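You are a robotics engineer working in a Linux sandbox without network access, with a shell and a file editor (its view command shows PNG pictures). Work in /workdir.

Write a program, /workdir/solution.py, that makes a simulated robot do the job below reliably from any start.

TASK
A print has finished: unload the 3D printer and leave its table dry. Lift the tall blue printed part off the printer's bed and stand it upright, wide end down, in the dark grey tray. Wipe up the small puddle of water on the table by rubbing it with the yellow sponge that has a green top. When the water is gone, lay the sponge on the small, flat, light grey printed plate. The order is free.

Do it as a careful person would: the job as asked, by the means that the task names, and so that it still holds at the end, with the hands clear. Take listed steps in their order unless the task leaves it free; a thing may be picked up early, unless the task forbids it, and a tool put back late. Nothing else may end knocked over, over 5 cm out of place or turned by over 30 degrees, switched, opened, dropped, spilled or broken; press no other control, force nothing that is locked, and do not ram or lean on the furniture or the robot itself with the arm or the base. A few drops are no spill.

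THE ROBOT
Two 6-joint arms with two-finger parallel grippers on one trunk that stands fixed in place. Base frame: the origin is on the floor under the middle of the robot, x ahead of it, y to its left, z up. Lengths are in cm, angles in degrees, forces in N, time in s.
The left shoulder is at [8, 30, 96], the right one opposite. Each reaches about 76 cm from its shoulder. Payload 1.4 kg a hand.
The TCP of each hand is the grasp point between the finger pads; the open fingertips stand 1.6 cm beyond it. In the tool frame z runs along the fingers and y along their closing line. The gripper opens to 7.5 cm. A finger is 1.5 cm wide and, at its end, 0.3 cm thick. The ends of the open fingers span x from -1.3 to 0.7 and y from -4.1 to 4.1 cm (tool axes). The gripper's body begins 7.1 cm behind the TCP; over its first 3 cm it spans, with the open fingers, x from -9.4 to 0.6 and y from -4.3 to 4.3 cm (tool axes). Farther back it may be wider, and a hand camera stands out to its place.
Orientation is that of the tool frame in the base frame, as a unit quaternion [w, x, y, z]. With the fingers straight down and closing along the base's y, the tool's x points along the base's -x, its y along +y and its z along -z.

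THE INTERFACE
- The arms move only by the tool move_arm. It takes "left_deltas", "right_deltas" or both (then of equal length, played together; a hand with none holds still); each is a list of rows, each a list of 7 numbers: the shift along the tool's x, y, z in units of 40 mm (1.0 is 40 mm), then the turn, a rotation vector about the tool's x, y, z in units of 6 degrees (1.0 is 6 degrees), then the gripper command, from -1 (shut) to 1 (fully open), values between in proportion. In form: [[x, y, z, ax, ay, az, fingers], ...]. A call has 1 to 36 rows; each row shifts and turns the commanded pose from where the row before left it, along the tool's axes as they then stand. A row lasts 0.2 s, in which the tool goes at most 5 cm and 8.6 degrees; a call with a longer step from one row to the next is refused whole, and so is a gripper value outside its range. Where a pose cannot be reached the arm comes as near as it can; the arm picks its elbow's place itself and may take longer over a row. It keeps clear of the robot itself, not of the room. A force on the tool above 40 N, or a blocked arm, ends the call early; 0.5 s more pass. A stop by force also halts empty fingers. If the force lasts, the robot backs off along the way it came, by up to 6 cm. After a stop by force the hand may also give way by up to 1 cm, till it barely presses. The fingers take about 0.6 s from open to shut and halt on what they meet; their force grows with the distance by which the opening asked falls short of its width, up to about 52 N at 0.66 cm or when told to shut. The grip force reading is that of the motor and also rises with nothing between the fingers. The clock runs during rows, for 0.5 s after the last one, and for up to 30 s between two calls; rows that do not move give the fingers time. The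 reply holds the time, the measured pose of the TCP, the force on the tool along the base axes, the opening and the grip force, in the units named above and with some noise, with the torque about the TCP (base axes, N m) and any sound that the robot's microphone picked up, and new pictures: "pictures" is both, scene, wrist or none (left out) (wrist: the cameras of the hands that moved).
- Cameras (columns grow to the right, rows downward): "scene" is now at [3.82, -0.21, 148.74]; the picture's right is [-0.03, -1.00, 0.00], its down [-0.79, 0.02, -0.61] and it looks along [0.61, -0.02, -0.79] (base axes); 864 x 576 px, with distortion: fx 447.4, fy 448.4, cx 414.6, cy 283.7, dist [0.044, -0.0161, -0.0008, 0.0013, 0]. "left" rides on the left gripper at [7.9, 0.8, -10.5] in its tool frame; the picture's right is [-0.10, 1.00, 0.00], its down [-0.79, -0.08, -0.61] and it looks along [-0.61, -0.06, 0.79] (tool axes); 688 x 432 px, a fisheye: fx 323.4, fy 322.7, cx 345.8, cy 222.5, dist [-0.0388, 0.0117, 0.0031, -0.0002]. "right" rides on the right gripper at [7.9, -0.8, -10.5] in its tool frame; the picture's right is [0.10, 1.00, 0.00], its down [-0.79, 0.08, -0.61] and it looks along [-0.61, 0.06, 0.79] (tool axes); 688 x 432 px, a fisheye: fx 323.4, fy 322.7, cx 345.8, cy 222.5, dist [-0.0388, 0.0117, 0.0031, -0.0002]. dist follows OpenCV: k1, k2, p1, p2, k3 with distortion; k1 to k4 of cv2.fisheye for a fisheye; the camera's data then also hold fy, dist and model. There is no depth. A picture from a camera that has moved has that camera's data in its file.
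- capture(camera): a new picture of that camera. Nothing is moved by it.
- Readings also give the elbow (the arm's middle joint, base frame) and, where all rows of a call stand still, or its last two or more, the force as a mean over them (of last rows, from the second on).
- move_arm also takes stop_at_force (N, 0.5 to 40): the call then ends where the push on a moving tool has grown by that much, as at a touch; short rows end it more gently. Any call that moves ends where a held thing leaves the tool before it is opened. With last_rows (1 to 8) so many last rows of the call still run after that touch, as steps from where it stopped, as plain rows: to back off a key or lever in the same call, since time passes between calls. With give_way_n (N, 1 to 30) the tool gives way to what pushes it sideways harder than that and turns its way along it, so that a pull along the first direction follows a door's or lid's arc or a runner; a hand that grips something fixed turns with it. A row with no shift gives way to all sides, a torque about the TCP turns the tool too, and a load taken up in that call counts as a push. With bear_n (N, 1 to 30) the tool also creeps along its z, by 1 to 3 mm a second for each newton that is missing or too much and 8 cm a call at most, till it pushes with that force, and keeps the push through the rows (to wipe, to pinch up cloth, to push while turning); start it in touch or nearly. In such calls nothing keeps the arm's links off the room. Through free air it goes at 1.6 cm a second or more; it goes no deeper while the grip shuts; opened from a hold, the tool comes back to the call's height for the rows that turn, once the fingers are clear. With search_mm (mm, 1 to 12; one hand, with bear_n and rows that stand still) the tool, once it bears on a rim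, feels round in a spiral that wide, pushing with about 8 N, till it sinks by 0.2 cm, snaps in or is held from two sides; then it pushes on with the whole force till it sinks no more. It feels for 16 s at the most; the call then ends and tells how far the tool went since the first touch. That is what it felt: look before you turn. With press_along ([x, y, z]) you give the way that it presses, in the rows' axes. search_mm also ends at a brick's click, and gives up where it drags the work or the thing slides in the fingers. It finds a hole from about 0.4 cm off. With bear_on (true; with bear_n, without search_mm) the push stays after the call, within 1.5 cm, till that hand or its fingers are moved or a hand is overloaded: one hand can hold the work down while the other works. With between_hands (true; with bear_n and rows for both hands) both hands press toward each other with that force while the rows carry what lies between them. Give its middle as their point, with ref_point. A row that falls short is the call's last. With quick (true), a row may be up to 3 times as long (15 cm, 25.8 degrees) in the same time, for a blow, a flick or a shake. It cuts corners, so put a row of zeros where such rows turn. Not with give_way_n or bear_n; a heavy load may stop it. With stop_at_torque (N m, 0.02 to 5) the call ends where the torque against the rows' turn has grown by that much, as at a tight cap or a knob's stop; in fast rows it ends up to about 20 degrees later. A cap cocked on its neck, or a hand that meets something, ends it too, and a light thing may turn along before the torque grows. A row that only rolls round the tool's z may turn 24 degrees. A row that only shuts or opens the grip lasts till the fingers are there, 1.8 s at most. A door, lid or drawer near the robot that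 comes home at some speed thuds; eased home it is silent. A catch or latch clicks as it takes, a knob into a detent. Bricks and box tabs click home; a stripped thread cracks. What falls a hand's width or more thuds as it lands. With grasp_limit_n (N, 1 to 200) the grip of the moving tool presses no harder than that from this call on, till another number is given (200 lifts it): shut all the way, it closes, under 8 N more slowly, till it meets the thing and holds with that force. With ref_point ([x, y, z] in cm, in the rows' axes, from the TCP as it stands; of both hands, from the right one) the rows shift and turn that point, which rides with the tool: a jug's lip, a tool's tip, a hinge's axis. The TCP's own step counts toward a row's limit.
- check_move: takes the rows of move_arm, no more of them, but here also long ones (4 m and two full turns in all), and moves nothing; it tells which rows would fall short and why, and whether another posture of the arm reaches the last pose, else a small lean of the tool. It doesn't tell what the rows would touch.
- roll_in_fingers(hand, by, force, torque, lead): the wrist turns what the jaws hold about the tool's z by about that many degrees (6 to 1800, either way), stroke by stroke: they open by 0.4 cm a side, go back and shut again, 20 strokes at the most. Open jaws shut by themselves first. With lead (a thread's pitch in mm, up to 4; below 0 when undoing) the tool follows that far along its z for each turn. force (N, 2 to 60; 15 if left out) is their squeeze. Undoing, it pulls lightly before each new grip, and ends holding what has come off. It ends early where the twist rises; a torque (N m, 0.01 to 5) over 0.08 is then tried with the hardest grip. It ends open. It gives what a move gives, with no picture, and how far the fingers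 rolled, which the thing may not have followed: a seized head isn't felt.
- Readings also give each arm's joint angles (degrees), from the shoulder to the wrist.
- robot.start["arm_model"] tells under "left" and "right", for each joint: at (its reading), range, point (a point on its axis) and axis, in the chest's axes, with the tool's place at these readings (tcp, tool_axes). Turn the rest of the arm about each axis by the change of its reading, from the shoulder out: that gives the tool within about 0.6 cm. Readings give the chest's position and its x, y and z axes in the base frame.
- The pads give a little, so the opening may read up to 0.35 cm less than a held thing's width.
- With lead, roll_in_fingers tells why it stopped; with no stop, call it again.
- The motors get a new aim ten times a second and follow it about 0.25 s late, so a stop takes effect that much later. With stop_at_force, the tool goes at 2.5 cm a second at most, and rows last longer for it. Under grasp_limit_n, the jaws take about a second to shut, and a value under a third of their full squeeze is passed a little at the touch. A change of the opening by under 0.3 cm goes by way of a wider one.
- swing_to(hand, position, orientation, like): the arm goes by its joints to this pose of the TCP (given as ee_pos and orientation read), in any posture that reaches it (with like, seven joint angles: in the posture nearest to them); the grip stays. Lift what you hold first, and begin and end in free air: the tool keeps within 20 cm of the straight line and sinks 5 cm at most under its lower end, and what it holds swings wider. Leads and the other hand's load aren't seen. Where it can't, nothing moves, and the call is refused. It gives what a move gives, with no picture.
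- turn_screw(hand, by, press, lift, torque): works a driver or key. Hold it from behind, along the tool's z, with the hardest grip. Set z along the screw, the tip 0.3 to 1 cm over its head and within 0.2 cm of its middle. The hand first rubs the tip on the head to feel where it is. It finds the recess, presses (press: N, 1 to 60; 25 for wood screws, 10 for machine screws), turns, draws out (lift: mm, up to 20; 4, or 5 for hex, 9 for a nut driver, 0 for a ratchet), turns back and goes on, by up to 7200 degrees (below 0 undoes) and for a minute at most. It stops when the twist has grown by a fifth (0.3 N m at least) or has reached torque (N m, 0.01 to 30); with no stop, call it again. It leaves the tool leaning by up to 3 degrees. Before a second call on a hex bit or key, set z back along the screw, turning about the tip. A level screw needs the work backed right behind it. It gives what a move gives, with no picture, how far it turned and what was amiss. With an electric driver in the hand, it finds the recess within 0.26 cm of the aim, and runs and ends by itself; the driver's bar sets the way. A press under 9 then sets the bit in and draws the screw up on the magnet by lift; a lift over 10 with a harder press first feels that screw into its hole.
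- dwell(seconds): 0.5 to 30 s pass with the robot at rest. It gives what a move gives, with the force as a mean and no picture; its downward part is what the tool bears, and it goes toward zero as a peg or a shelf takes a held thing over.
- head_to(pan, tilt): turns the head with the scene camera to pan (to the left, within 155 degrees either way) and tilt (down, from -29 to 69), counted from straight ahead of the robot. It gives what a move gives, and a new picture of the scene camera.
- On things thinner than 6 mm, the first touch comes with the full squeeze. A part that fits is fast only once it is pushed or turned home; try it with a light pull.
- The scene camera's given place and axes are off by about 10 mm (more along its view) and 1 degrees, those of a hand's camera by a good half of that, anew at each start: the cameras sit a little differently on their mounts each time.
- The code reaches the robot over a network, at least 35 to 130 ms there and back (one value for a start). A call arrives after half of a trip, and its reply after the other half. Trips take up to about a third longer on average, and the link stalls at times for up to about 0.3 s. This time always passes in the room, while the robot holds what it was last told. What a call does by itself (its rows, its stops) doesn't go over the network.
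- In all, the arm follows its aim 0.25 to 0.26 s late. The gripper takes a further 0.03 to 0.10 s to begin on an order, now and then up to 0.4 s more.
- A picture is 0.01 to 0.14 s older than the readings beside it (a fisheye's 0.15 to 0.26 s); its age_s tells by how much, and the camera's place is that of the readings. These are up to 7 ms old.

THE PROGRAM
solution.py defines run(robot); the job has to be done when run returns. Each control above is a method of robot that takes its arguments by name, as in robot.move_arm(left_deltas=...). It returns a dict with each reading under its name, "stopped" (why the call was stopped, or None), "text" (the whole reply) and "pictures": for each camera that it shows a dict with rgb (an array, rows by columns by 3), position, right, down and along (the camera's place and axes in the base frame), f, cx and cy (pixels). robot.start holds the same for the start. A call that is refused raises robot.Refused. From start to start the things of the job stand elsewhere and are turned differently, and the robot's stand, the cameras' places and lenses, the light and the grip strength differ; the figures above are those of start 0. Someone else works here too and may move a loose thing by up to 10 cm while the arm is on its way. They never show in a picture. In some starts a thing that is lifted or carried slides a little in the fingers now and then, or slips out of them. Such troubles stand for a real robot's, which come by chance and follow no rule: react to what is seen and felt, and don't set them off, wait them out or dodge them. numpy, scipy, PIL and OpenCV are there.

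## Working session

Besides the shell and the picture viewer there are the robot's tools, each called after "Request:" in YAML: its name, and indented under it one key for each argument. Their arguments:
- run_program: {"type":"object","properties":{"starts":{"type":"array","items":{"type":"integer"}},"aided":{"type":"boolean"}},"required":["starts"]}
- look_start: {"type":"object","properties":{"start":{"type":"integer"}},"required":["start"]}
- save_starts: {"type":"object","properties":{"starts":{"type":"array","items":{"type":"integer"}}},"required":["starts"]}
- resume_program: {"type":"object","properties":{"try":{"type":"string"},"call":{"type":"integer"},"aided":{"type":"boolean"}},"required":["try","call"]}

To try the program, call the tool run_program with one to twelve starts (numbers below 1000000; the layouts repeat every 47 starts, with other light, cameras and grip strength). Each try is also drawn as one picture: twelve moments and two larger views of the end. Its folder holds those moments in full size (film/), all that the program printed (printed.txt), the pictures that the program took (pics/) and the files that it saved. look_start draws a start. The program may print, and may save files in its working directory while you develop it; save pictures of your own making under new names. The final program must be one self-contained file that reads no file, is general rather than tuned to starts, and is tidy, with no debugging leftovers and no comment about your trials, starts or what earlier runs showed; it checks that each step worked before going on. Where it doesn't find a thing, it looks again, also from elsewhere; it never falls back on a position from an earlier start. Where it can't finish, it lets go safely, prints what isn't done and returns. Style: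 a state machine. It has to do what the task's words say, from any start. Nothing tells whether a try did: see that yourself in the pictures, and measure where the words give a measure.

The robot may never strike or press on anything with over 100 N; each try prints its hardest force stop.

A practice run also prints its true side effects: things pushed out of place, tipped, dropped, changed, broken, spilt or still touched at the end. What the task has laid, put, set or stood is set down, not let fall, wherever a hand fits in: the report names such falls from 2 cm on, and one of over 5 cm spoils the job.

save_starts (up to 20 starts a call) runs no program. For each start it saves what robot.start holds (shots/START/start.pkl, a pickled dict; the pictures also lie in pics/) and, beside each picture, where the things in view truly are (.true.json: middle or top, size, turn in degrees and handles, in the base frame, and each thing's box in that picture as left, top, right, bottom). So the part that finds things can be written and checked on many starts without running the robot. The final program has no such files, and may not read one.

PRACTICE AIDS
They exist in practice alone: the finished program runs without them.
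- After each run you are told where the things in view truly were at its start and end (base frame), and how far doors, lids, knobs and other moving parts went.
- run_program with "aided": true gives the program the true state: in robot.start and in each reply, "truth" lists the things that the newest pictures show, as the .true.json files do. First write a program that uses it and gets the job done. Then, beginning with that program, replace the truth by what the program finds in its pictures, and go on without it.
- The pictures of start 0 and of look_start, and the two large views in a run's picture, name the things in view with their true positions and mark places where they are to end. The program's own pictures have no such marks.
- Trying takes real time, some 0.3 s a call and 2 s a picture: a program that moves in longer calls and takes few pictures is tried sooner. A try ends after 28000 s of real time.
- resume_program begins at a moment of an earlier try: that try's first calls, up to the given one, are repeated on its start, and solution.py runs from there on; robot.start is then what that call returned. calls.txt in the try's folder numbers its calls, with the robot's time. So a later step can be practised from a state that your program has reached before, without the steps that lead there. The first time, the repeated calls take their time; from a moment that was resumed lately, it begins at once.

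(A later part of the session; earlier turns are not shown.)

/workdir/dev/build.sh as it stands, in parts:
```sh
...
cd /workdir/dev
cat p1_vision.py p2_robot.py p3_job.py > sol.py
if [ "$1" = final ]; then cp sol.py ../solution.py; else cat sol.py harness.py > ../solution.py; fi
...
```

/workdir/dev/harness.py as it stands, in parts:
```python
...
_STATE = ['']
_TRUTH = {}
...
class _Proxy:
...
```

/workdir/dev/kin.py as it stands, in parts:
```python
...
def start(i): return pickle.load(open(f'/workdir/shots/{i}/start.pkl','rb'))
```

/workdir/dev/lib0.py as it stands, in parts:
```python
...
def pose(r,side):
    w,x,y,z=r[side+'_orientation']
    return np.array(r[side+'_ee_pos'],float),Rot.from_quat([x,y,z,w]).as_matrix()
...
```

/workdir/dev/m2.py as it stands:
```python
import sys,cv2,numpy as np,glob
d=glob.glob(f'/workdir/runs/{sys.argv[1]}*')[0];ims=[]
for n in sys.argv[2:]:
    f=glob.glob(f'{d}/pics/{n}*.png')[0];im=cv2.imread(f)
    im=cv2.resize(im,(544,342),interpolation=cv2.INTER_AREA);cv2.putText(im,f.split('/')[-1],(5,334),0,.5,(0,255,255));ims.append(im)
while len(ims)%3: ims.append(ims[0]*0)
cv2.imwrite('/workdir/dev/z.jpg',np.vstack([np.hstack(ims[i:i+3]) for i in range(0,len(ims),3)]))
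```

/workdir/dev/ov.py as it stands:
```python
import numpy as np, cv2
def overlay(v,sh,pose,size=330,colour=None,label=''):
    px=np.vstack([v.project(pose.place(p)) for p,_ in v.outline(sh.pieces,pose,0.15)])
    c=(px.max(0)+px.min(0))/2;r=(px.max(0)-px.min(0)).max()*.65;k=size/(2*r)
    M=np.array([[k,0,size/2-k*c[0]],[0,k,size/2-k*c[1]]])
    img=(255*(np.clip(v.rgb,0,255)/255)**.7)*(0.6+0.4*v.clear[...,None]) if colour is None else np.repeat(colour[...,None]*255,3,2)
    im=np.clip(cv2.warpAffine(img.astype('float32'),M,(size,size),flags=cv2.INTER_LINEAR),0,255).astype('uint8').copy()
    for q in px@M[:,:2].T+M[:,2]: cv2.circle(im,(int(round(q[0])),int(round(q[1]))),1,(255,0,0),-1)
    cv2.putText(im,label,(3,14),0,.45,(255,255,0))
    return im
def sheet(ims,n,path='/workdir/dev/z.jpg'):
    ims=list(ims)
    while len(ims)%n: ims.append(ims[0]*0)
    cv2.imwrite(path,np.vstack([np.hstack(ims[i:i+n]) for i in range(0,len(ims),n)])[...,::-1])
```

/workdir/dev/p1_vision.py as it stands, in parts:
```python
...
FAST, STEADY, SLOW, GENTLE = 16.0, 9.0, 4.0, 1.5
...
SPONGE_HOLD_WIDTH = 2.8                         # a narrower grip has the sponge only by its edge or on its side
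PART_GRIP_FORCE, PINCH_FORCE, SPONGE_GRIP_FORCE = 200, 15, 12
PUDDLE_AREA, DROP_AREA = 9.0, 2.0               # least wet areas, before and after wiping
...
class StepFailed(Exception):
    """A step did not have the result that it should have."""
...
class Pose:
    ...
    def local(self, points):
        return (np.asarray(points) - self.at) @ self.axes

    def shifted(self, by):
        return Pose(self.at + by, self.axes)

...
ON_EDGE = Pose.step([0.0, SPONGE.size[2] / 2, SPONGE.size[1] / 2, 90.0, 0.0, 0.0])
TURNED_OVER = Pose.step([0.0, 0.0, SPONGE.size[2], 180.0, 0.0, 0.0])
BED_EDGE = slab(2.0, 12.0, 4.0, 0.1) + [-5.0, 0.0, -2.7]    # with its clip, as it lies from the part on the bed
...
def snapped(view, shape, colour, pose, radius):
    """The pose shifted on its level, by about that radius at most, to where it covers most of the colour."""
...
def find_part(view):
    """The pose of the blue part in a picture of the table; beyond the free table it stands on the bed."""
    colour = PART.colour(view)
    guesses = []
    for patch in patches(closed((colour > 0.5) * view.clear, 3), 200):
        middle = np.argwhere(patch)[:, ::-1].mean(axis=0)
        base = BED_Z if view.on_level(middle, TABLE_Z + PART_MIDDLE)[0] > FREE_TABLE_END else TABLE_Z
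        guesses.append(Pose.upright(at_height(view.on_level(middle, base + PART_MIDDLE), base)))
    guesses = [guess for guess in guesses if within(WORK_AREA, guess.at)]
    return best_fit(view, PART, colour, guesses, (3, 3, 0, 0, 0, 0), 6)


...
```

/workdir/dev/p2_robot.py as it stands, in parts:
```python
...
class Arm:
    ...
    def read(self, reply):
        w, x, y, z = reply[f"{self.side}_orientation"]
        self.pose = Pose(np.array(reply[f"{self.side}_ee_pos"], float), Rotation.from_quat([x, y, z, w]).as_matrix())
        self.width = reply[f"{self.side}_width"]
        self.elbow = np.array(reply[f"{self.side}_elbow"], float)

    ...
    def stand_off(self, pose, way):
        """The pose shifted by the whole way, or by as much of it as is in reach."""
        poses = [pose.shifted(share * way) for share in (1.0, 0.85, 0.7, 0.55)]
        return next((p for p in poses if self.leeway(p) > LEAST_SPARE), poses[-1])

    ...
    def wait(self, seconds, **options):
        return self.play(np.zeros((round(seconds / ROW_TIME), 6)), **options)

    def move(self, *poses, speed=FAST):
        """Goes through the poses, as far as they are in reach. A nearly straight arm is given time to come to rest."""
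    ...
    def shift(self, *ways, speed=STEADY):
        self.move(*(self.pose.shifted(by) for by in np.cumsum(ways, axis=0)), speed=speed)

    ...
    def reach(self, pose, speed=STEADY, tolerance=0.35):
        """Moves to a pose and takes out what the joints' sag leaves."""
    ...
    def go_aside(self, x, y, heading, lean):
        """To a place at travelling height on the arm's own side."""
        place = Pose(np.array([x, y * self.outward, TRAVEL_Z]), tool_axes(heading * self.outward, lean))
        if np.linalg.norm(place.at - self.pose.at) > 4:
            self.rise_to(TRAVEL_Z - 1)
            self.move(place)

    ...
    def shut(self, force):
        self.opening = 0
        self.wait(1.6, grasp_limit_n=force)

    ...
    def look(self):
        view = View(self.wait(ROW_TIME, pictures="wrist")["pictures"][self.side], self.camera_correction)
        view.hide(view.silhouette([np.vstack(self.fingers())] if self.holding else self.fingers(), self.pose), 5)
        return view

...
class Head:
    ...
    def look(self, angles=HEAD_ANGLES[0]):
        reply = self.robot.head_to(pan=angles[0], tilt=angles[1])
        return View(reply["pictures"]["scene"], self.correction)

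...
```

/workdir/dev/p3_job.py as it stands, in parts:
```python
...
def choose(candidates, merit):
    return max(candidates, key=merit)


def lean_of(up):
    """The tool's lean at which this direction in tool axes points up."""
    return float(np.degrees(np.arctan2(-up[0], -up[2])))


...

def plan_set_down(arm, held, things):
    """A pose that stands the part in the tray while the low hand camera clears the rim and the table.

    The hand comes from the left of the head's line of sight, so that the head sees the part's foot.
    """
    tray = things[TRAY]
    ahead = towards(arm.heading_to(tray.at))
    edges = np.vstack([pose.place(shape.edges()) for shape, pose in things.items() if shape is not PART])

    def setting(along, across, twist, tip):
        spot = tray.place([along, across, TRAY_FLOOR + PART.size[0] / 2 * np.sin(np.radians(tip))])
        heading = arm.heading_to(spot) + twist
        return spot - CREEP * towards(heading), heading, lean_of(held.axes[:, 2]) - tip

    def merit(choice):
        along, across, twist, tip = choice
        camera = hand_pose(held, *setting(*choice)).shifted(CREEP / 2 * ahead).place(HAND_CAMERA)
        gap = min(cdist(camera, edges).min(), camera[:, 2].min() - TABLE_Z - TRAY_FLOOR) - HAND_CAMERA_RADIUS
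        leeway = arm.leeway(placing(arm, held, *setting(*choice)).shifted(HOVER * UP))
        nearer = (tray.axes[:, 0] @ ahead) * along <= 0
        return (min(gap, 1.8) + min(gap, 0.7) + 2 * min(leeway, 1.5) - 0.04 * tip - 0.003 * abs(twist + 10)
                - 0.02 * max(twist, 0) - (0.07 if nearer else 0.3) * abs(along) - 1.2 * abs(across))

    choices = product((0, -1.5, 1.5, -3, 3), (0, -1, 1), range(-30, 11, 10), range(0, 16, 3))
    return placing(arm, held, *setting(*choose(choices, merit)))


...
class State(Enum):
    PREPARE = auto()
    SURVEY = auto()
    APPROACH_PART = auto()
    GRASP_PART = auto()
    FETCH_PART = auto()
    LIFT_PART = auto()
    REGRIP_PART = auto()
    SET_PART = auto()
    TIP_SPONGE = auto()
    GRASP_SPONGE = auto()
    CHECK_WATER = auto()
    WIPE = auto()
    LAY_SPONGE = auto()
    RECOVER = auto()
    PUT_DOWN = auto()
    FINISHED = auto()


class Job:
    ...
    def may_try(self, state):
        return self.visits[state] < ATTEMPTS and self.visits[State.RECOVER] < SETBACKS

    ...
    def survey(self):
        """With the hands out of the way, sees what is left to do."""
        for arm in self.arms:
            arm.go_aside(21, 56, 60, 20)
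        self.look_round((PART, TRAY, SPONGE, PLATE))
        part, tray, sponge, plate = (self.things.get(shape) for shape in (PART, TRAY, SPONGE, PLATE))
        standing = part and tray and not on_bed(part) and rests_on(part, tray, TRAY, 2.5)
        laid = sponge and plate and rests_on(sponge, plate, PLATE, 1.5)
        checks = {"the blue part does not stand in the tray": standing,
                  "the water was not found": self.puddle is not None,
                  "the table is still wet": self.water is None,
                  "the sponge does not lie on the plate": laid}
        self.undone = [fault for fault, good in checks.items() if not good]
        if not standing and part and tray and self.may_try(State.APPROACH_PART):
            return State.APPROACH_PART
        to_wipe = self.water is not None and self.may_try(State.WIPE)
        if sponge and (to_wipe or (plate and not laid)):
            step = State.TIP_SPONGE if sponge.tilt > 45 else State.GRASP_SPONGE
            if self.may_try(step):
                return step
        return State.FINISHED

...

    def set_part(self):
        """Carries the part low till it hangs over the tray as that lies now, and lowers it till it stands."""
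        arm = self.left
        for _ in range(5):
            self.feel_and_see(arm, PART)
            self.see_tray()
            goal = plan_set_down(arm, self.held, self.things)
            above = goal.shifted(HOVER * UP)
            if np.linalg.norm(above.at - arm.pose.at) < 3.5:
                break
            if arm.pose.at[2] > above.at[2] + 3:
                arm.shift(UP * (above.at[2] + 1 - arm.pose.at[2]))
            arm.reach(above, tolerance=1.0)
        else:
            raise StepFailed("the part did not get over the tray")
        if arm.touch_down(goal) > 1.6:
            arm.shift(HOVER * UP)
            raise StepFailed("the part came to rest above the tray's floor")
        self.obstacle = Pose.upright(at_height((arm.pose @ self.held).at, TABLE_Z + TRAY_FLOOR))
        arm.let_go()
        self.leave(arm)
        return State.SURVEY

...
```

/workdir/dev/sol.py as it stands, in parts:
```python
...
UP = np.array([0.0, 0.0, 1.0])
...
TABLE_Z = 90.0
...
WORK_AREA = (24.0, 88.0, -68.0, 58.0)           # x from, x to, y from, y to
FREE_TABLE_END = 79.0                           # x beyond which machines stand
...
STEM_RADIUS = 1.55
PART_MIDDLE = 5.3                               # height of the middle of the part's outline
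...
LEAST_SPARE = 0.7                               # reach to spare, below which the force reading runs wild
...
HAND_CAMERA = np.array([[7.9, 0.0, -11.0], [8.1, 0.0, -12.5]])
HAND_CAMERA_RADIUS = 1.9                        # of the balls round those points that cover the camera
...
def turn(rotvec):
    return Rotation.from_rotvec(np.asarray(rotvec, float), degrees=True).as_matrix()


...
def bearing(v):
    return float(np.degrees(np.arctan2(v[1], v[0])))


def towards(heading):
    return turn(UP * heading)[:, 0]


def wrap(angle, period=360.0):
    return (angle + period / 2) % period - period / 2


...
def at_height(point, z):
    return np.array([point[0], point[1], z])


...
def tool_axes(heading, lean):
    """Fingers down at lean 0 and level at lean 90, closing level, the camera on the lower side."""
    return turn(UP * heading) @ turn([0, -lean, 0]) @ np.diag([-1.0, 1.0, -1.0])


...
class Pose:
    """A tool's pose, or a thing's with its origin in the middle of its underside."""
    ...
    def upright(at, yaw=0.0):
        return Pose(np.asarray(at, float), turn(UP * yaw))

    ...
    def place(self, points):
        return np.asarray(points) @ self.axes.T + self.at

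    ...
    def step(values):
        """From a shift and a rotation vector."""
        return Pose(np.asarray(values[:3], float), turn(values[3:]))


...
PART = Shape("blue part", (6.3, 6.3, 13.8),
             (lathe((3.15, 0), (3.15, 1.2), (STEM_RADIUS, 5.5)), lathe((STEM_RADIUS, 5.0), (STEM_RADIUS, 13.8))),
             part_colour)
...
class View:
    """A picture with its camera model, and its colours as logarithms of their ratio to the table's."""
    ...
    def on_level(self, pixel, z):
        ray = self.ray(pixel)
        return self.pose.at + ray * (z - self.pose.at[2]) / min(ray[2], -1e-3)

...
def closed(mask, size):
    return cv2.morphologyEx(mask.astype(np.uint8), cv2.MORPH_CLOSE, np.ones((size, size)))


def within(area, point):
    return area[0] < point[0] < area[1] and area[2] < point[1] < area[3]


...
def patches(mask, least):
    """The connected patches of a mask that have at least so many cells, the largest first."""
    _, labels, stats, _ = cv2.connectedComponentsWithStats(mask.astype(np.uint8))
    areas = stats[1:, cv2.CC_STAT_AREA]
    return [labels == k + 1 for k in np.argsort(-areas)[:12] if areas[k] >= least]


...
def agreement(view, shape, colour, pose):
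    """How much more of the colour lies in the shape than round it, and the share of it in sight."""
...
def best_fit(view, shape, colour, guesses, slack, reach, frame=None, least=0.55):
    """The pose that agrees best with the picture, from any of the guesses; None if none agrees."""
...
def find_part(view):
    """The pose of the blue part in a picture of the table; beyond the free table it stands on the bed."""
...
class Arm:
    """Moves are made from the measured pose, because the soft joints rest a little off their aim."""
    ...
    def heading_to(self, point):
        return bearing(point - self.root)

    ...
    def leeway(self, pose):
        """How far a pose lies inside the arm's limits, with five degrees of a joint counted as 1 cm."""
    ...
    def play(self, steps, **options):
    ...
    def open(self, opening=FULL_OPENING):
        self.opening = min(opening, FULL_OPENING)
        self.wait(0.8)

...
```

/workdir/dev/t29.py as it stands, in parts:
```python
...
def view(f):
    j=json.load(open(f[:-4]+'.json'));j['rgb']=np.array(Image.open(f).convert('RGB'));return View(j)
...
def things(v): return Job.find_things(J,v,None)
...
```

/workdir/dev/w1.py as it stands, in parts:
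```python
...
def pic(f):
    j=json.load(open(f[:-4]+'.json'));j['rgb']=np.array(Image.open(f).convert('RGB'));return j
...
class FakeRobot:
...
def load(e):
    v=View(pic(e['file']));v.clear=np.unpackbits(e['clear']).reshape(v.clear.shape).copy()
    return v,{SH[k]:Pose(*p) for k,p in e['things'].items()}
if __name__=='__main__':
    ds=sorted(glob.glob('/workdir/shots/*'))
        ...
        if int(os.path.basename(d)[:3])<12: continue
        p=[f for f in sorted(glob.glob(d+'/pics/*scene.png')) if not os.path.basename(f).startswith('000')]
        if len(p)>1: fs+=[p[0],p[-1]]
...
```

```bash
cd /workdir/dev; nproc; cat > l1.py <<'E'
from w1 import *
import time
from ov import overlay,sheet
np.set_printoptions(precision=2,suppress=True,linewidth=200)
LYING=Pose.step([-PART_MIDDLE,0,3.28,0,97.2,0])
def find_lying(view,slack=(3,3,0.3,3,3,20)):
    colour=PART.colour(view);guesses=[]
    for patch in patches(closed((colour>0.5)*view.clear,3),200):
        at=at_height(view.on_level(np.argwhere(patch)[:,::-1].mean(axis=0),TABLE_Z+2.6),TABLE_Z)
        if within(WORK_AREA,at) and at[0]<FREE_TABLE_END: guesses+=[Pose.upright(at,yaw)@LYING for yaw in range(0,360,24)]
    return best_fit(view,PART,colour,guesses,slack,7,least=0.3)
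def one(f):
    v=View(pic(f));c=PART.colour(v);t=time.time()
    a=find_part(v);b=find_lying(v)
    return f[14:],(agreement(v,PART,c,a)[0] if a else 0),(agreement(v,PART,c,b)[0] if b else 0),b and b.place(PART.middle),b and (round(bearing(b.axes[:,2])),round(b.tilt)),round(time.time()-t,1)
if __name__=='__main__':
    fs=[f for f in sorted(glob.glob('/workdir/runs/053_start261767/pics/*.png')) if int(os.path.basename(f)[:3])>=60 and 'right' not in f]
    with Pool() as P:
        for r in P.map(one,fs): print(r)
        fs=[sorted(glob.glob(d+'/pics/*scene.png'))[-1] for d in sorted(glob.glob('/workdir/runs/05[123]_*')+glob.glob('/workdir/runs/04[12]_*'))]
        R=P.map(one,fs)
    for r in sorted(R,key=lambda r:r[1]-r[2])[:14]: print(r)
    print(np.percentile([r[1] for r in R],[0,5,50]),np.percentile([r[2] for r in R],[50,95,100]))
E
time python3 l1.py
```

```text
2
('053_start261767/pics/060_scene.png', 0, 0.8987178206443787, array([60.07,  8.5 , 92.36]), (-42, 96), 0.7)
('053_start261767/pics/061_scene.png', 0, 0.9112294316291809, array([60.14,  8.5 , 92.39]), (-42, 97), 0.8)
('053_start261767/pics/062_scene.png', 0, 0.8986661434173584, array([59.92,  8.53, 92.26]), (-42, 97), 0.9)
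('053_start261767/pics/063_scene.png', 0, 0.9153868556022644, array([60.26,  8.45, 92.41]), (-43, 96), 1.7)
('053_start261767/pics/066_left.png', 0, 0.8003815412521362, array([65.46,  6.07, 94.19]), (-33, 102), 1.1)
('053_start261767/pics/071_left.png', 0, 0.72552490234375, array([68.61,  8.37, 92.89]), (-17, 101), 1.1)
('053_start261767/pics/075_left.png', 0, 0.9193693995475769, array([61.36,  9.42, 92.75]), (-44, 98), 0.8)
('053_start261767/pics/099_scene.png', 0, 0.8985902070999146, array([60.21,  8.55, 92.28]), (-42, 97), 0.8)
('053_start261767/pics/121_scene.png', 0, 0.899192750453949, array([60.09,  8.52, 92.33]), (-42, 97), 0.9)
('053_start261767/pics/143_scene.png', 0, 0.8988625407218933, array([60.11,  8.52, 92.32]), (-42, 96), 0.8)
('053_start261767/pics/144_scene.png', 0, 0.9110365509986877, array([60.19,  8.51, 92.35]), (-42, 96), 1.0)
('053_start261767/pics/145_scene.png', 0, 0.899014413356781, array([59.91,  8.55, 92.29]), (-42, 97), 0.8)
('053_start261767/pics/146_scene.png', 0, 0.9164444208145142, array([60.28,  8.48, 92.39]), (-43, 96), 1.5)
('053_start261767/pics/148_left.png', 0, 0.7716702222824097, array([65.98,  6.47, 93.94]), (-28, 103), 1.1)
('053_start261767/pics/152_left.png', 0, 0.7275858521461487, array([68.27,  8.15, 92.93]), (-19, 102), 1.2)
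('053_start261767/pics/155_left.png', 0, 0.9233144521713257, array([61.32,  9.49, 92.77]), (-44, 98), 0.8)
('053_start261767/pics/146_scene.png', 0, 0.9164444208145142, array([60.28,  8.48, 92.39]), (-43, 96), 1.6)
('051_start641901/pics/138_scene.png', 0.7552325129508972, 0.7384594678878784, array([59.22, 10.35, 92.41]), (13, 92), 1.0)
('052_start433156/pics/172_scene.png', 0.7324858903884888, 0.6447100639343262, array([68.4 ,  0.07, 92.53]), (2, 86), 1.7)
('042_start274681/pics/124_scene.png', 0.7727106213569641, 0.6562989354133606, array([67.17,  8.3 , 92.47]), (5, 93), 0.8)
('052_start703206/pics/190_scene.png', 0.8304464221000671, 0.6928900480270386, array([68.04,  6.36, 92.46]), (8, 93), 1.0)
('051_start645533/pics/137_scene.png', 0.8614582419395447, 0.7225955724716187, array([62.52, 31.38, 92.41]), (29, 92), 1.3)
('041_start703206/pics/134_scene.png', 0.8298157453536987, 0.6825996041297913, array([67.32,  6.53, 92.54]), (4, 93), 1.0)
('053_start581466/pics/146_scene.png', 0.892693817615509, 0.7438216805458069, array([61.82, -0.02, 92.49]), (-1, 89), 1.2)
('053_start108759/pics/139_scene.png', 0.9212830066680908, 0.7703143358230591, array([66.38, 20.24, 92.36]), (20, 90), 1.1)
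('052_start374431/pics/126_scene.png', 0.8160380721092224, 0.6626253128051758, array([63.5 ,  1.78, 92.58]), (0, 84), 1.0)
('052_start307725/pics/143_scene.png', 0.8466636538505554, 0.6899302005767822, array([69.89,  7.52, 92.49]), (4, 92), 2.3)
('053_start788669/pics/173_scene.png', 0.8929623365402222, 0.735060453414917, array([69.84, -1.62, 92.4 ]), (-3, 89), 1.4)
('042_start639271/pics/138_scene.png', 0.8996966481208801, 0.7353624105453491, array([68.94, -3.51, 92.41]), (-2, 92), 1.8)
('041_start3/pics/140_scene.png', 0.8727501630783081, 0.7024406790733337, array([70.13,  4.13, 92.44]), (5, 91), 1.6)
[0.   0.72 0.85] [0.64 0.74 0.92]
real	0m48.051s
user	1m27.748s
sys	0m0.448s
```

```bash
cd /workdir/dev; cat > l2.py <<'E'
from w1 import *
from l1 import LYING
import time
np.set_printoptions(precision=2,suppress=True,linewidth=200)
st=pickle.load(open('/workdir/shots/0/start.pkl','rb'));arms={s:Arm(FakeRobot(st),s) for s in('left','right')}
def plan(arm,part,edges):
    axis=part.place(np.linspace(0,13.8,24)[:,None]*UP);radii=np.interp(np.linspace(0,13.8,24),[1.2,5.5],[3.15,STEM_RADIUS])
    way=bearing(part.axes[:,2])
    def gripping(h,heading,lean,roll):
        return Pose(part.place(h*UP)+UP*(0.4+0.04*abs(roll)),turn(roll*towards(heading))@tool_axes(heading,lean))
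    def merit(c):
        g=gripping(*c);cam=g.place(HAND_CAMERA)
        gap=min((cdist(cam,axis)-radii).min(),cam[:,2].min()-TABLE_Z,cdist(cam,edges).min())-HAND_CAMERA_RADIUS
        return min(arm.leeway(g)-LEAST_SPARE,gap-0.5)
    h0=arm.heading_to(part.at)
    cs=[(h,way+f+s,l,r) for h in(12,10.5,9,7.5) for f in(0,180) for s in range(-30,31,10) if abs(wrap(way+f+s-h0))<112 for l in range(6,50,6) for r in (-20,-10,0,10,20)]
    ok=[c for c in cs if merit(c)>0]
    if not ok: return None
    return max(ok,key=lambda c:c[0]-0.05*abs(wrap(c[1]-way,180))-0.05*abs(c[3])),way
def one(a):
    x,y,yaw=a;p=Pose.upright([x,y,TABLE_Z],yaw)@LYING
    r=plan(arms['left'],p,np.array([[0,0,0.]]))
    return '  --  ' if r is None else '%4.1f/%2d'%(r[0][0],abs(wrap(r[0][1]-r[1],180)))
if __name__=='__main__':
    with Pool() as P:
        for x,y in((54,20),(58,8),(62,20),(60,0),(66,10),(66,28)):
            print(x,y,' '.join(P.map(one,[(x,y,yaw) for yaw in range(0,360,30)])))
E
time python3 l2.py
```

```text
54 20 12.0/20 12.0/ 0 12.0/10 12.0/ 0 12.0/ 0 12.0/ 0 12.0/ 0 12.0/ 0 12.0/ 0 12.0/ 0 12.0/ 0 12.0/ 0
58 8 12.0/30 12.0/30 12.0/ 0 12.0/ 0 12.0/ 0 12.0/ 0 12.0/ 0 12.0/ 0 12.0/ 0 12.0/10 12.0/30 12.0/30
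62 20 12.0/30 12.0/30 12.0/30 12.0/ 0 12.0/ 0 12.0/ 0 12.0/ 0 12.0/ 0 12.0/ 0 12.0/ 0 12.0/30 12.0/30
60 0  9.0/20 12.0/30 12.0/30 12.0/ 0 12.0/ 0 12.0/ 0 12.0/ 0 12.0/ 0 12.0/30 12.0/30  9.0/20  9.0/20
66 10  7.5/ 0 10.5/20 12.0/30 12.0/10 12.0/ 0 12.0/ 0 12.0/ 0 12.0/10 12.0/20 12.0/30  9.0/20  7.5/ 0
66 28 12.0/30 10.5/30 12.0/30 12.0/30 12.0/ 0 12.0/ 0 12.0/ 0 12.0/ 0 12.0/10 12.0/20 12.0/30 10.5/30
real	0m6.823s
user	0m12.828s
sys	0m0.068s
```

```bash
cd /workdir/dev; cp p1_vision.py p1.v5; cp p2_robot.py p2.v5; cp p3_job.py p3.v5; grep -n "^def plan_part_grip\|^def find_part\|^class Arm\|^class Job\|^ON_EDGE" p?_*.py; cat > ed2.py <<'E'
def edit(f,*pairs):
    s=open(f).read()
    for a,b in pairs:
        assert s.count(a)==1,(s.count(a),a)
        s=s.replace(a,b)
    open(f,'w').write(s)
E
python3 - <<'E'
from ed2 import edit
import glob
def where(t): return [f for f in glob.glob('p?_*.py') if t in open(f).read()][0]
edit('p1_vision.py',
('''TURNED_OVER = Pose''','''ON_ITS_SIDE = Pose.step([-PART_MIDDLE, 0.0, 3.28, 0.0, 97.2, 0.0])     # the fallen part, on its foot's rim and its top
TURNED_OVER = Pose'''),
('''    """The pose of the blue part in a picture of the table; beyond the free table it stands on the bed."""
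    colour = PART.colour(view)
    guesses = []
''','''    """The pose of the blue part in a picture of the table; beyond the free table it stands on the bed.

    It counts as fallen only if that agrees clearly better with the picture.
    """
    colour = PART.colour(view)
    guesses, fallen = [], []
'''),
('''    guesses = [guess for guess in guesses if within(WORK_AREA, guess.at)]
    return best_fit(view, PART, colour, guesses, (3, 3, 0, 0, 0, 0), 6)
''','''        spot = at_height(view.on_level(middle, TABLE_Z + ON_ITS_SIDE.place(PART_MIDDLE * UP)[2]), TABLE_Z)
        if within(WORK_AREA, spot) and spot[0] < FREE_TABLE_END:
            fallen += [Pose.upright(spot, yaw) @ ON_ITS_SIDE for yaw in range(0, 360, 24)]
    guesses = [guess for guess in guesses if within(WORK_AREA, guess.at)]
    standing = best_fit(view, PART, colour, guesses, (3, 3, 0, 0, 0, 0), 6)
    least = max(agreement(view, PART, colour, standing)[0] + 0.06, 0.8) if standing else 0.76
    return best_fit(view, PART, colour, fallen, (3, 3, 0.3, 4, 4, 20), 7, least=least) or standing


def measure_fallen(view, expected):
    """The pose of the fallen part in a hand camera's picture."""
    colour = PART.colour(view)
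    guesses = [expected] + [snapped(view, PART, colour, expected, radius) for radius in (3, 10)]
    return best_fit(view, PART, colour, guesses, (3, 3, 1.5, 5, 5, 10), 24, least=0.75)
'''))
edit(where('def plan_set_down'),
('''def plan_set_down(''','''def plan_pinch(arm, things):
    """A grip near the top of the fallen part, askew if the low hand camera needs that to clear the foot."""
    part = things[PART]
    edges = np.vstack([pose.place(shape.edges()) for shape, pose in things.items() if shape is not PART])
    body = part.place(np.vstack([np.linspace(*np.split(piece, [36])[:1], piece[-36:], 12).reshape(-1, 3) for piece in PART.pieces]))

    def gripping(height, skew, lean, roll):
        heading = bearing(part.axes[:, 2]) + skew
        return Pose(part.place(height * UP) + (0.4 + 0.04 * abs(roll)) * UP,
                    turn(roll * towards(heading)) @ tool_axes(heading, lean))

    def merit(choice):
        height, skew, lean, roll = choice
        grip = gripping(*choice)
        gap = cdist(grip.place(HAND_CAMERA), np.vstack([edges, body])).min() - HAND_CAMERA_RADIUS
        tips = grip.place([[0, side * (PINCH_OPENING / 2 + 0.2), z] for side in (-1, 1) for z in (-1, 1.5)])
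        room = cdist(tips, edges).min()
        leeway = min(arm.leeway(grip), arm.leeway(grip.shifted(-7 * grip.axes[:, 2])))
        return (10 * min(leeway, LEAST_SPARE) + min(leeway, 2.0) + 3 * min(gap, 1.5) + 3 * min(room, 1.5) + 0.6 * height
                - 0.05 * abs(wrap(skew, 180)) - 0.05 * abs(roll) - 0.02 * abs(lean - 32))

    skews = [flip + skew for flip in (0, 180) for skew in range(-30, 31, 10)]
    return gripping(*choose(product((12, 10.5, 9, 7.5), skews, range(14, 45, 6), range(-20, 21, 10)), merit))


def plan_set_down('''))
edit('p1_vision.py',('''PART_GRIP_FORCE, PINCH''','''PINCH_OPENING = 5.8
PART_GRIP_FORCE, PINCH'''))
edit('p3_job.py',
('''    REGRIP_PART = auto()
''','''    REGRIP_PART = auto()
    PICK_UP_PART = auto()
'''),
('''        if not standing and part and tray and self.may_try(State.APPROACH_PART):
            return State.APPROACH_PART
''','''        if not standing and part and tray:
            step = State.PICK_UP_PART if part.tilt > 45 else State.APPROACH_PART
            if self.may_try(step):
                return step
'''),
('''    def set_part(self):
''','''    def pick_up_part(self):
        arm, part = self.left, self.things[PART]
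        grip, distance = plan_pinch(arm, self.things), 13.0
        point = part.local(grip.at)[2] * UP
        print('    pinch', point, grip.at, bearing(grip.axes[:, 1]) - 90, lean_of(grip.axes[2]), arm.leeway(grip))
        arm.go_aside(34, 33, 0, 40)
        arm.open(PINCH_OPENING)
        for _ in range(6):
            arm.reach(arm.stand_off(grip, -distance * grip.axes[:, 2]), *((FAST, 1.5) if distance > 10 else (SLOW, 0.3)))
            seen = measure_fallen(arm.look(), part)
            if not seen:
                raise StepFailed("the hand camera does not see the fallen part")
            grip, part = grip.shifted(seen.place(point) - part.place(point)), seen
            miss = np.abs(grip.local(arm.pose.at)[:2])
            if distance < 10 and miss[0] < 1.0 and miss[1] < 0.5:
                break
            distance = 6.5 if miss.max() < 4 else 13.0
        else:
            raise StepFailed("the hand did not get over the fallen part")
        for distance in (3.0, 0.0):
            arm.reach(grip.shifted(-distance * grip.axes[:, 2]), SLOW, 0.35)
        arm.look()
        arm.shut(2)
        arm.wait(1.0, pictures='both')
        arm.shift(-7 * arm.pose.axes[:, 2], speed=SLOW)
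        arm.wait(0.4, pictures='both')
        heading = arm.heading_to(arm.pose.at)
        arm.move(Pose(at_height(arm.pose.at - 3 * towards(heading), TABLE_Z + 17), tool_axes(heading, 50)), speed=SLOW)
        arm.wait(0.4, pictures='both')
        arm.move(Pose(arm.pose.at, tool_axes(heading, 72)), speed=SLOW)
        arm.wait(1.4, pictures='both')
        return State.FINISHED

    def set_part(self):
'''))
E
cat >> harness.py <<'E'


_lk = Arm.wait
def _wait_logged(self, seconds, **o):
    r = _lk(self, seconds, **o)
    if _STATE[0] == 'PICK_UP_PART' and o.get('pictures') and 'blue printed part' in _TRUTH:
        t = _TRUTH['blue printed part']; print('    part', t['centre'], t.get('yaw'), t.get('tilt'), 'gf', r[self.side + '_gripper_force'])
    return r
Arm.wait = _wait_logged
E
./build.sh
```

```text
p1_vision.py:235:ON_EDGE = Pose.step([0.0, SPONGE.size[2] / 2, SPONGE.size[1] / 2, 90.0, 0.0, 0.0])
p1_vision.py:532:def find_part(view):
p2_robot.py:5:class Arm:
p3_job.py:30:def plan_part_grip(arm, part):
p3_job.py:203:class Job:
1695 ../solution.py
```

Request:
resume_program:
  try: "053_start261767"
  call: 46
  aided: true

```text
start 261767: the program ran to its end; ended at 133 s after 29 calls; force stops 0; side effects: blue part tipped; blue part is still touched; sponge was laid on the spill, not wiped over it; picture: runs/054_start261767/film.png
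truly, at the start (base frame, cm): blue printed part middle [81.0, 23.9, 105.8], turned -90.0 degrees; finished parts tray middle [63.5, -4.2, 91.4], turned -1.0 degrees; sponge middle [51.4, -30.9, 91.6]; grey printed plate middle [44.4, 0.2, 90.7], turned -12.0 degrees; hex key middle [65.0, 34.0, 90.2], turned -78.0 degrees; pliers middle [47.2, 59.9, 90.8], turned -90.0 degrees; scrap tub middle [68.0, -37.0, 93.5], turned -90.0 degrees; printed test cube middle [68.5, 51.0, 91.0], turned 21.0 degrees
truly, at the end (base frame, cm): blue printed part middle [53.2, 10.9, 102.6], turned -93.0 degrees; finished parts tray middle [63.5, -4.2, 91.4], turned -1.0 degrees; sponge middle [51.4, -30.9, 91.6]; grey printed plate middle [44.4, 0.2, 90.7], turned -12.0 degrees; print key middle [75.4, -0.7, 106.1], slid to -0.0 (shut 0.0, open 0.3); heat key middle [75.4, -0.7, 103.0], slid to -0.0 (shut 0.0, open 0.3); bed key middle [75.4, -0.7, 99.9], slid to -0.0 (shut 0.0, open 0.3); printer power switch middle [75.2, -0.7, 96.7], turned to 14.0 degrees (shut -14.0, open 14.0); stop key middle [75.4, -4.3, 106.1], slid to -0.0 (shut 0.0, open 0.3); feed key middle [75.4, -4.3, 103.0], slid to -0.0 (shut 0.0, open 0.3); home key middle [75.4, -4.3, 99.9], slid to -0.0 (shut 0.0, open 0.3); hex key middle [65.0, 34.0, 90.2], turned -78.0 degrees; print bed middle [84.5, 23.5, 98.0], slid to 16.97 (shut 0.0, open 17.0); filament printer middle [90.5, 20.2, 118.1], turned -90.0 degrees; bed cable chain middle [89.0, 16.1, 93.0], slid to 8.48 (shut 0.0, open 8.5); head cable chain middle [86.0, 30.9, 122.0], slid to 0.0 (shut 0.0, open 5.5)
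truly, parts that move: print bed slides from 0 (shut) to 170 (open) mm: 170 at the start, 169.7 to 170 on the way, 169.7 at the end; head cable chain slides from 0 (shut) to 55 (open) mm: 0 at the start, 0 to 0 on the way, 0 at the end; print key slides from 0 (shut) to 3 (open) mm: -0 at the start, -0 to -0 on the way, -0 at the end; heat key slides from 0 (shut) to 3 (open) mm: -0 at the start, -0 to -0 on the way, -0 at the end; printer gantry slides from 0 (shut) to 168 (open) mm: 0 at the start, 0 to 0.1 on the way, 0.1 at the end; bed cable chain slides from 0 (shut) to 85 (open) mm: 85 at the start, 84.8 to 85 on the way, 84.8 at the end; bed key slides from 0 (shut) to 3 (open) mm: -0 at the start, -0 to -0 on the way, -0 at the end; printer power switch turns from -14 (shut) to 14 (open) degrees: 14 at the start, 14 to 14 on the way, 14 at the end
blue p [-10.6  14.9  11.2] 65; sponge [ 13.3 -29.    0.9] ; PREPARE SURVEY PICK_UP_PART 
MOVED blue printed part [59.2, 8.3, 92.4] -> [55.3, 10.9, 95.5] yaw -136.0 -> -133.0 at #24
 
MOVED blue printed part [55.3, 11.0, 95.5] -> [52.4, 11.3, 104.5] yaw -133.0 -> -109.0 at #26
 
MOVED blue printed part [52.4, 11.3, 104.5] -> [53.3, 10.8, 102.6] yaw -109.0 -> -93.0 at #28
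 
Not done: the blue part does not stand in the tray; the table is still wet; the sponge does not lie on the plate.
```

```bash
cd /workdir/dev; sed -n '/PICK_UP/,$p' ../runs/054_start261767/trace.txt | cut -c1-210; ls ../runs/054_start261767/pics | grep png | tr '\n' ' '; python3 m2.py 054_ $(ls ../runs/054_start261767/pics | grep png | grep -v right | tail -12 | sed 's/.png//')
```

```text
== PICK_UP_PART
    pinch [ 0.    0.   10.46] [62.73  6.11 92.36] -42.15969136227066 43.99999999999999 1.8488058207980842
  #12 t=99.7 l n=9 d=24.9 at=[ 34.33  33.65 103.23] hd=1 lean=40.0 w=7.5 F=[-2.1, 0.5, -1.1]  
  #13 t=101.3 l n=4 d=0.0 at=[ 34.36  33.6  103.25] hd=1 lean=40.1 w=5.79 F=[0.6, -0.7, 1.7]  
  #14 t=103.9 l n=10 d=29.8 at=[ 55.94  12.19 101.79] hd=-42 lean=44.7 w=5.79 F=[-8.7, 2.0, -4.9]  
  #15 t=104.7 l n=1 d=0.0 at=[ 55.93  12.18 101.79] hd=-42 lean=44.7 w=5.79 F=[-6.7, 1.4, -2.2] PIC 
    part [59.0, 7.9, 92.4] -139.0 97 gf 0.0
    fit blue part hand: mid [59.99  7.13 93.47] yaw 110 tilt [65.2 68.4] agr 0.97/1.00 truth [59.0, 7.9, 92.4] -139.0 97
  #16 t=107.3 l n=9 d=6.6 at=[58.99  7.56 98.35] hd=-43 lean=44.1 w=5.79 F=[-13.2, 4.5, -4.0]  
  #17 t=108.1 l n=1 d=0.0 at=[59.04  7.55 98.38] hd=-43 lean=44.2 w=5.79 F=[-7.6, 1.8, -3.1] PIC 
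    part [59.0, 7.9, 92.4] -139.0 97 gf 0.0
    fit blue part hand: mid [59.63  6.74 93.42] yaw 105 tilt [64.5 68.3] agr 0.98/1.00 truth [59.0, 7.9, 92.4] -139.0 97
  #18 t=109.9 l n=5 d=3.6 at=[60.57  5.71 95.65] hd=-42 lean=43.5 w=5.79 F=[-11.1, 4.9, -2.2]  
  #19 t=111.4 l n=4 d=3.0 at=[62.34  4.31 93.59] hd=-42 lean=44.2 w=5.79 F=[-5.6, 2.1, -2.3]  
  #20 t=113.2 l n=6 d=0.0 at=[62.32  4.31 93.57] hd=-42 lean=44.1 w=5.79 F=[-7.9, 3.6, -2.2]  
  #21 t=114.0 l n=1 d=0.0 at=[62.32  4.31 93.57] hd=-42 lean=44.1 w=5.79 F=[-7.1, 3.5, -3.0] PIC 
    part [59.0, 7.9, 92.4] -139.0 97 gf 0.1
  #22 t=118.0 l n=8 d=0.0 at=[62.41  4.25 93.65] hd=-42 lean=44.1 w=3.15 F=[-4.8, 2.1, 0.4]  
  #23 t=119.6 l n=5 d=0.0 at=[62.41  4.24 93.65] hd=-42 lean=44.1 w=3.15 F=[-5.2, 2.4, 0.1] PIC 
    part [59.2, 8.3, 92.4] -136.0 97 gf 6.9
MOVED blue printed part [59.2, 8.3, 92.4] -> [55.3, 10.9, 95.5] yaw -136.0 -> -133.0 at #24
  #24 t=122.2 l n=9 d=7.0 at=[58.57  7.35 97.06] hd=-41 lean=41.9 w=3.14 F=[13.8, -4.9, 1.6]  
  #25 t=123.2 l n=2 d=0.0 at=[58.55  7.39 97.02] hd=-41 lean=41.9 w=3.14 F=[7.9, -2.8, 1.7] PIC 
    part [55.3, 11.0, 95.5] -133.0 93 gf 5.0
MOVED blue printed part [55.3, 11.0, 95.5] -> [52.4, 11.3, 104.5] yaw -133.0 -> -109.0 at #26
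  #26 t=126.7 l n=14 d=10.4 at=[ 55.87   8.81 106.87] hd=-24 lean=50.2 w=3.14 F=[0.1, 0.1, -2.3]  
  #27 t=127.7 l n=2 d=0.0 at=[ 55.87   8.81 106.9 ] hd=-24 lean=50.2 w=3.14 F=[1.2, 0.0, -1.4] PIC 
    part [52.4, 11.3, 104.5] -109.0 86 gf 5.3
MOVED blue printed part [52.4, 11.3, 104.5] -> [53.3, 10.8, 102.6] yaw -109.0 -> -93.0 at #28
  #28 t=130.9 l n=13 d=0.0 at=[ 55.84   8.81 106.9 ] hd=-23 lean=71.3 w=3.14 F=[6.8, -2.4, 1.5]  
  #29 t=132.9 l n=7 d=0.0 at=[ 55.74   8.8  106.87] hd=-23 lean=71.3 w=3.14 F=[4.2, -1.4, 0.4] PIC 
    part [53.2, 10.9, 102.6] -93.0 65 gf 5.4
Not done: the blue part does not stand in the tray; the table is still wet; the sponge does not lie on the plate.
062_left.png 064_left.png 067_right.png 069_right.png 073_scene.png 078_left.png 081_left.png 086_left.png 088_left.png 088_scene.png 090_left.png 090_scene.png 092_left.png 092_scene.png 094_left.png 094_scene.png 
```

View /workdir/dev/z.jpg

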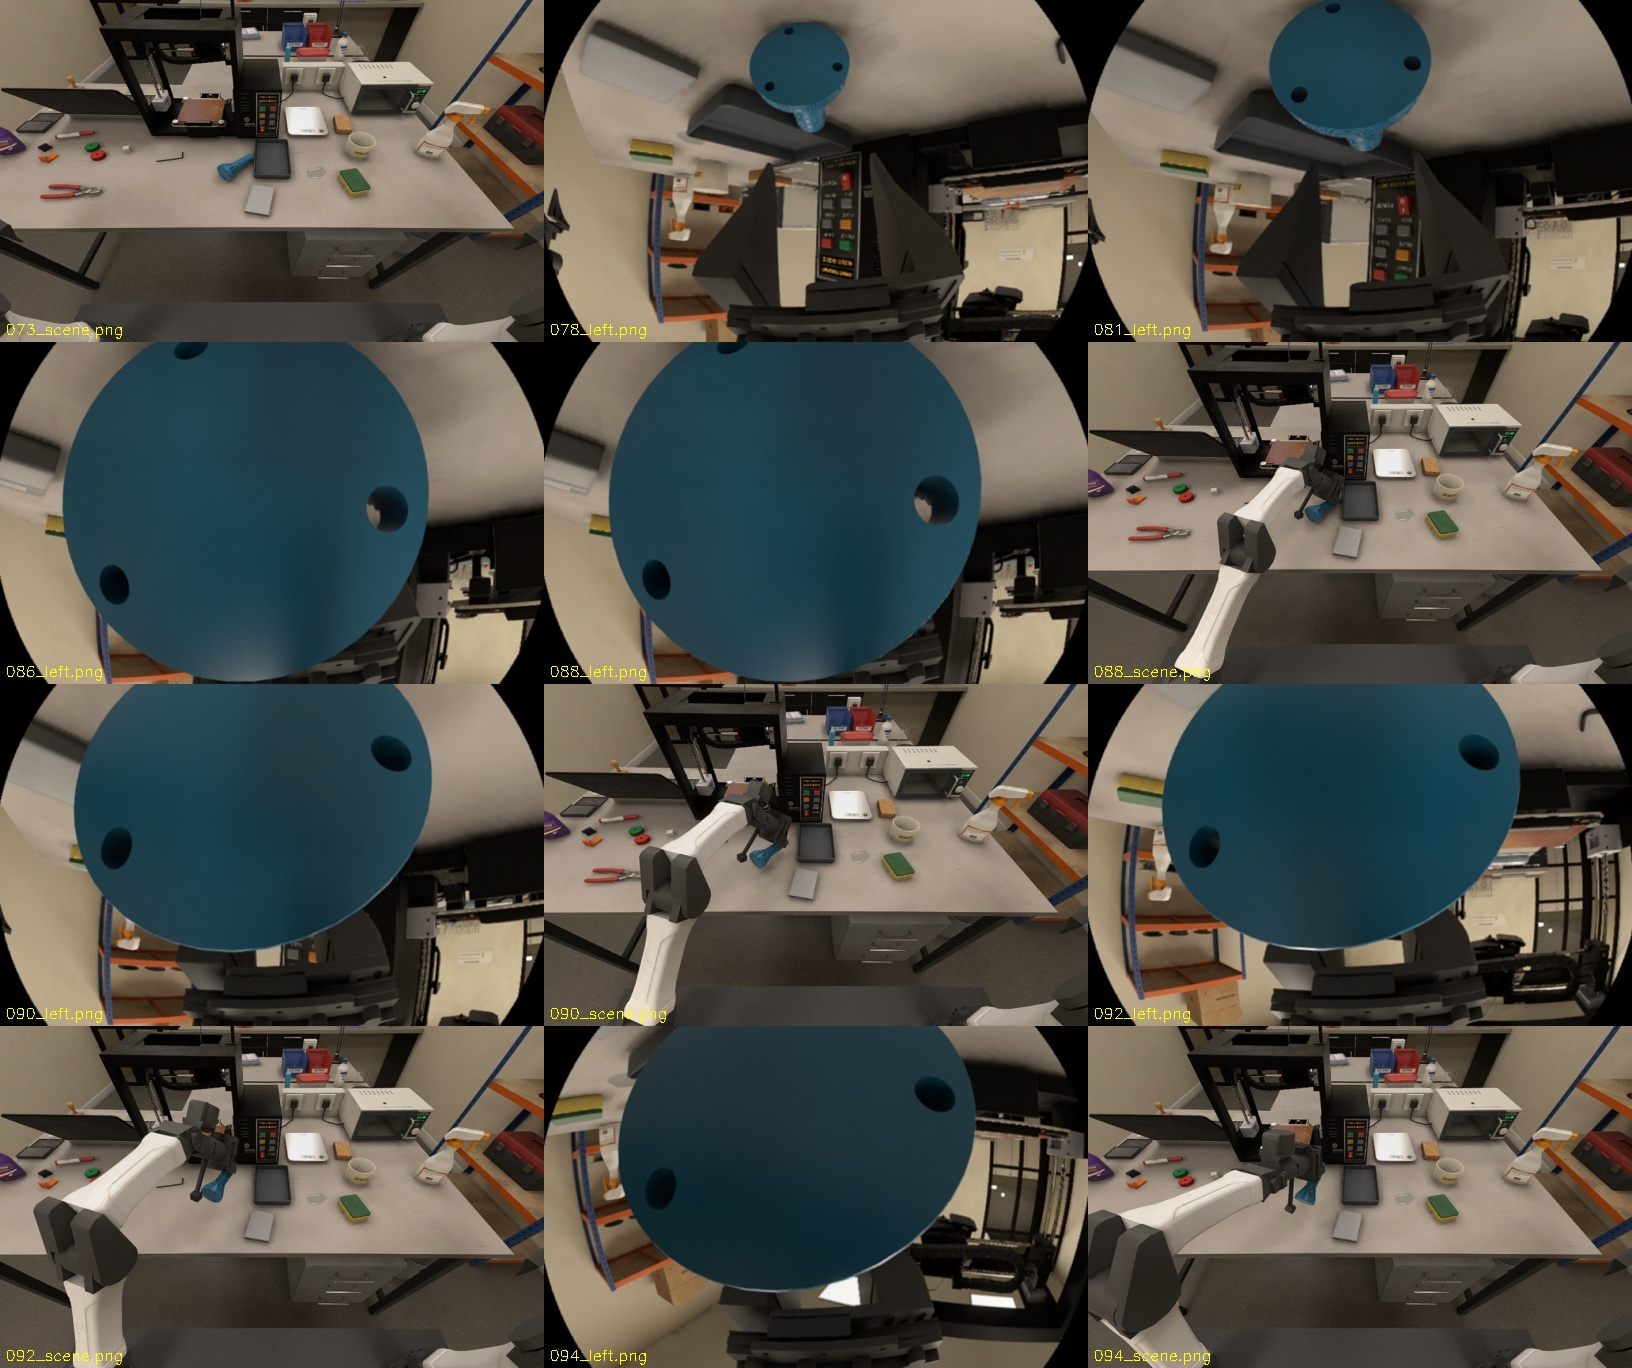

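```bash
cd /workdir/dev; sed -n 60,76p ../runs/054_start261767/calls.txt; cat > x1.py <<'E'


def run(robot):
    r = _Proxy(robot); _STATE[0] = 'PICK_UP_PART'
    arm = Arm(r, 'left'); arm.opening = 5.8
    arm.shut(1)
    arm.wait(1.0, pictures='scene')
    arm.shift(-7 * arm.pose.axes[:, 2], speed=SLOW)
    arm.wait(0.4, pictures='scene')
    heading = arm.heading_to(arm.pose.at)
    arm.move(Pose(at_height(arm.pose.at - 3 * towards(heading), TABLE_Z + 17), tool_axes(heading, 50)), speed=SLOW)
    arm.wait(0.4, pictures='scene')
    arm.wait(4.0, pictures='scene')
    for size in (2.0, 4.0):
        up = np.r_[size * UP @ arm.pose.axes, 0, 0, 0]
        arm.play([up, -up] * 4 + [0 * up])
        arm.wait(0.4, pictures='scene')
    up = np.r_[4 * UP @ arm.pose.axes, 0, 0, 0]
    arm.play([up, up, -up, -up] * 3 + [0 * up])
    arm.wait(0.4, pictures='scene')
E
cat sol.py harness.py x1.py > ../solution.py
```

```text
60 103.9 s move_arm
61 104.7 s move_arm
62 107.3 s move_arm
63 108.1 s move_arm
64 109.9 s move_arm
65 111.4 s move_arm
66 113.2 s move_arm
67 114.0 s move_arm
68 118.0 s move_arm
69 119.6 s move_arm
70 122.2 s move_arm
71 123.2 s move_arm
72 126.7 s move_arm
73 127.7 s move_arm
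74 130.9 s move_arm
75 132.9 s move_arm
```

Request:
resume_program:
  try: "054_start261767"
  call: 67
  aided: true

```text
start 261767: the program crashed; ended at 122 s after 3 calls; force stops 0; side effects: blue part tipped; sponge was laid on the spill, not wiped over it; picture: runs/055_start261767/film.png
truly, at the start (base frame, cm): blue printed part middle [81.0, 23.9, 105.8], turned -90.0 degrees; finished parts tray middle [63.5, -4.2, 91.4], turned -1.0 degrees; sponge middle [51.4, -30.9, 91.6]; grey printed plate middle [44.4, 0.2, 90.7], turned -12.0 degrees; hex key middle [65.0, 34.0, 90.2], turned -78.0 degrees; pliers middle [47.2, 59.9, 90.8], turned -90.0 degrees; scrap tub middle [68.0, -37.0, 93.5], turned -90.0 degrees; printed test cube middle [68.5, 51.0, 91.0], turned 21.0 degrees
truly, at the end (base frame, cm): blue printed part middle [56.5, 9.6, 92.4], turned -137.0 degrees; finished parts tray middle [63.5, -4.2, 91.4], turned -1.0 degrees; sponge middle [51.4, -30.9, 91.6]; grey printed plate middle [44.4, 0.2, 90.7], turned -12.0 degrees; printer power switch middle [75.2, -0.7, 96.7], turned to 14.0 degrees (shut -14.0, open 14.0); bed key middle [75.4, -0.7, 99.9], slid to -0.0 (shut 0.0, open 0.3); heat key middle [75.4, -0.7, 103.0], slid to -0.0 (shut 0.0, open 0.3); home key middle [75.4, -4.3, 99.9], slid to -0.0 (shut 0.0, open 0.3); print key middle [75.4, -0.7, 106.1], slid to -0.0 (shut 0.0, open 0.3); feed key middle [75.4, -4.3, 103.0], slid to -0.0 (shut 0.0, open 0.3); stop key middle [75.4, -4.3, 106.1], slid to -0.0 (shut 0.0, open 0.3); print bed middle [84.5, 23.5, 98.0], slid to 16.97 (shut 0.0, open 17.0); bed cable chain middle [89.0, 16.1, 93.0], slid to 8.48 (shut 0.0, open 8.5); filament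 printer middle [90.5, 20.2, 118.1], turned -90.0 degrees; bench scale tare button middle [79.9, -25.5, 91.9], slid to -0.0 (shut 0.0, open 0.2); bench scale middle [88.5, -20.0, 90.9], turned -90.0 degrees
truly, parts that move: bed key slides from 0 (shut) to 3 (open) mm: -0 at the start, -0 to -0 on the way, -0 at the end; heat key slides from 0 (shut) to 3 (open) mm: -0 at the start, -0 to -0 on the way, -0 at the end; printer power switch turns from -14 (shut) to 14 (open) degrees: 14 at the start, 14 to 14 on the way, 14 at the end; print key slides from 0 (shut) to 3 (open) mm: -0 at the start, -0 to -0 on the way, -0 at the end; home key slides from 0 (shut) to 3 (open) mm: -0 at the start, -0 to -0 on the way, -0 at the end; feed key slides from 0 (shut) to 3 (open) mm: -0 at the start, -0 to -0 on the way, -0 at the end; stop key slides from 0 (shut) to 3 (open) mm: -0 at the start, -0 to -0 on the way, -0 at the end; print bed slides from 0 (shut) to 170 (open) mm: 169.7 at the start, 169.7 to 169.7 on the way, 169.7 at the end
  #1 t=118.0 l n=8 d=0.0 at=[62.41  4.23 93.65] hd=-42 lean=44.1 w=3.15 F=[-4.4, 2.2, -0.2]  
  #2 t=119.5 l n=5 d=0.0 at=[62.41  4.22 93.65] hd=-42 lean=44.1 w=3.15 F=[-4.7, 2.7, -0.7] PIC 
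    part [59.2, 8.3, 92.4] -136.0 97 gf 6.1
MOVED blue printed part [59.2, 8.3, 92.4] -> [56.5, 9.6, 92.4] yaw -136.0 -> -137.0 at #3
  #3 t=122.4 l n=9 d=7.0 at=[58.73  7.19 97.28] hd=-42 lean=42.8 w=1.26 F=[-9.9, 2.9, -3.9]  stopped in row 9 (left hand): the held thing left the tool; the commanded pose is now the measured one
Traceback (most recent call last):
  File "solution.py", line 1703, in run
    arm.shift(-7 * arm.pose.axes[:, 2], speed=SLOW)
    ~~~~~~~~~^^^^^^^^^^^^^^^^^^^^^^^^^^^^^^^^^^^^^^
  File "solution.py", line 787, in shift
    self.move(*(self.pose.shifted(by) for by in np.cumsum(ways, axis=0)), speed=speed)
    ~~~~~~~~~^^^^^^^^^^^^^^^^^^^^^^^^^^^^^^^^^^^^^^^^^^^^^^^^^^^^^^^^^^^^^^^^^^^^^^^^^
  File "solution.py", line 782, in move
    self.play(steps)
    ~~~~~~~~~^^^^^^^
  File "solution.py", line 769, in play
    raise StepFailed(f"the {self.side} arm stopped: {reply['stopped']}")
<run_path>.StepFailed: the left arm stopped: stopped in row 9 (left hand): the held thing left the tool; the commanded pose is now the measured one
```

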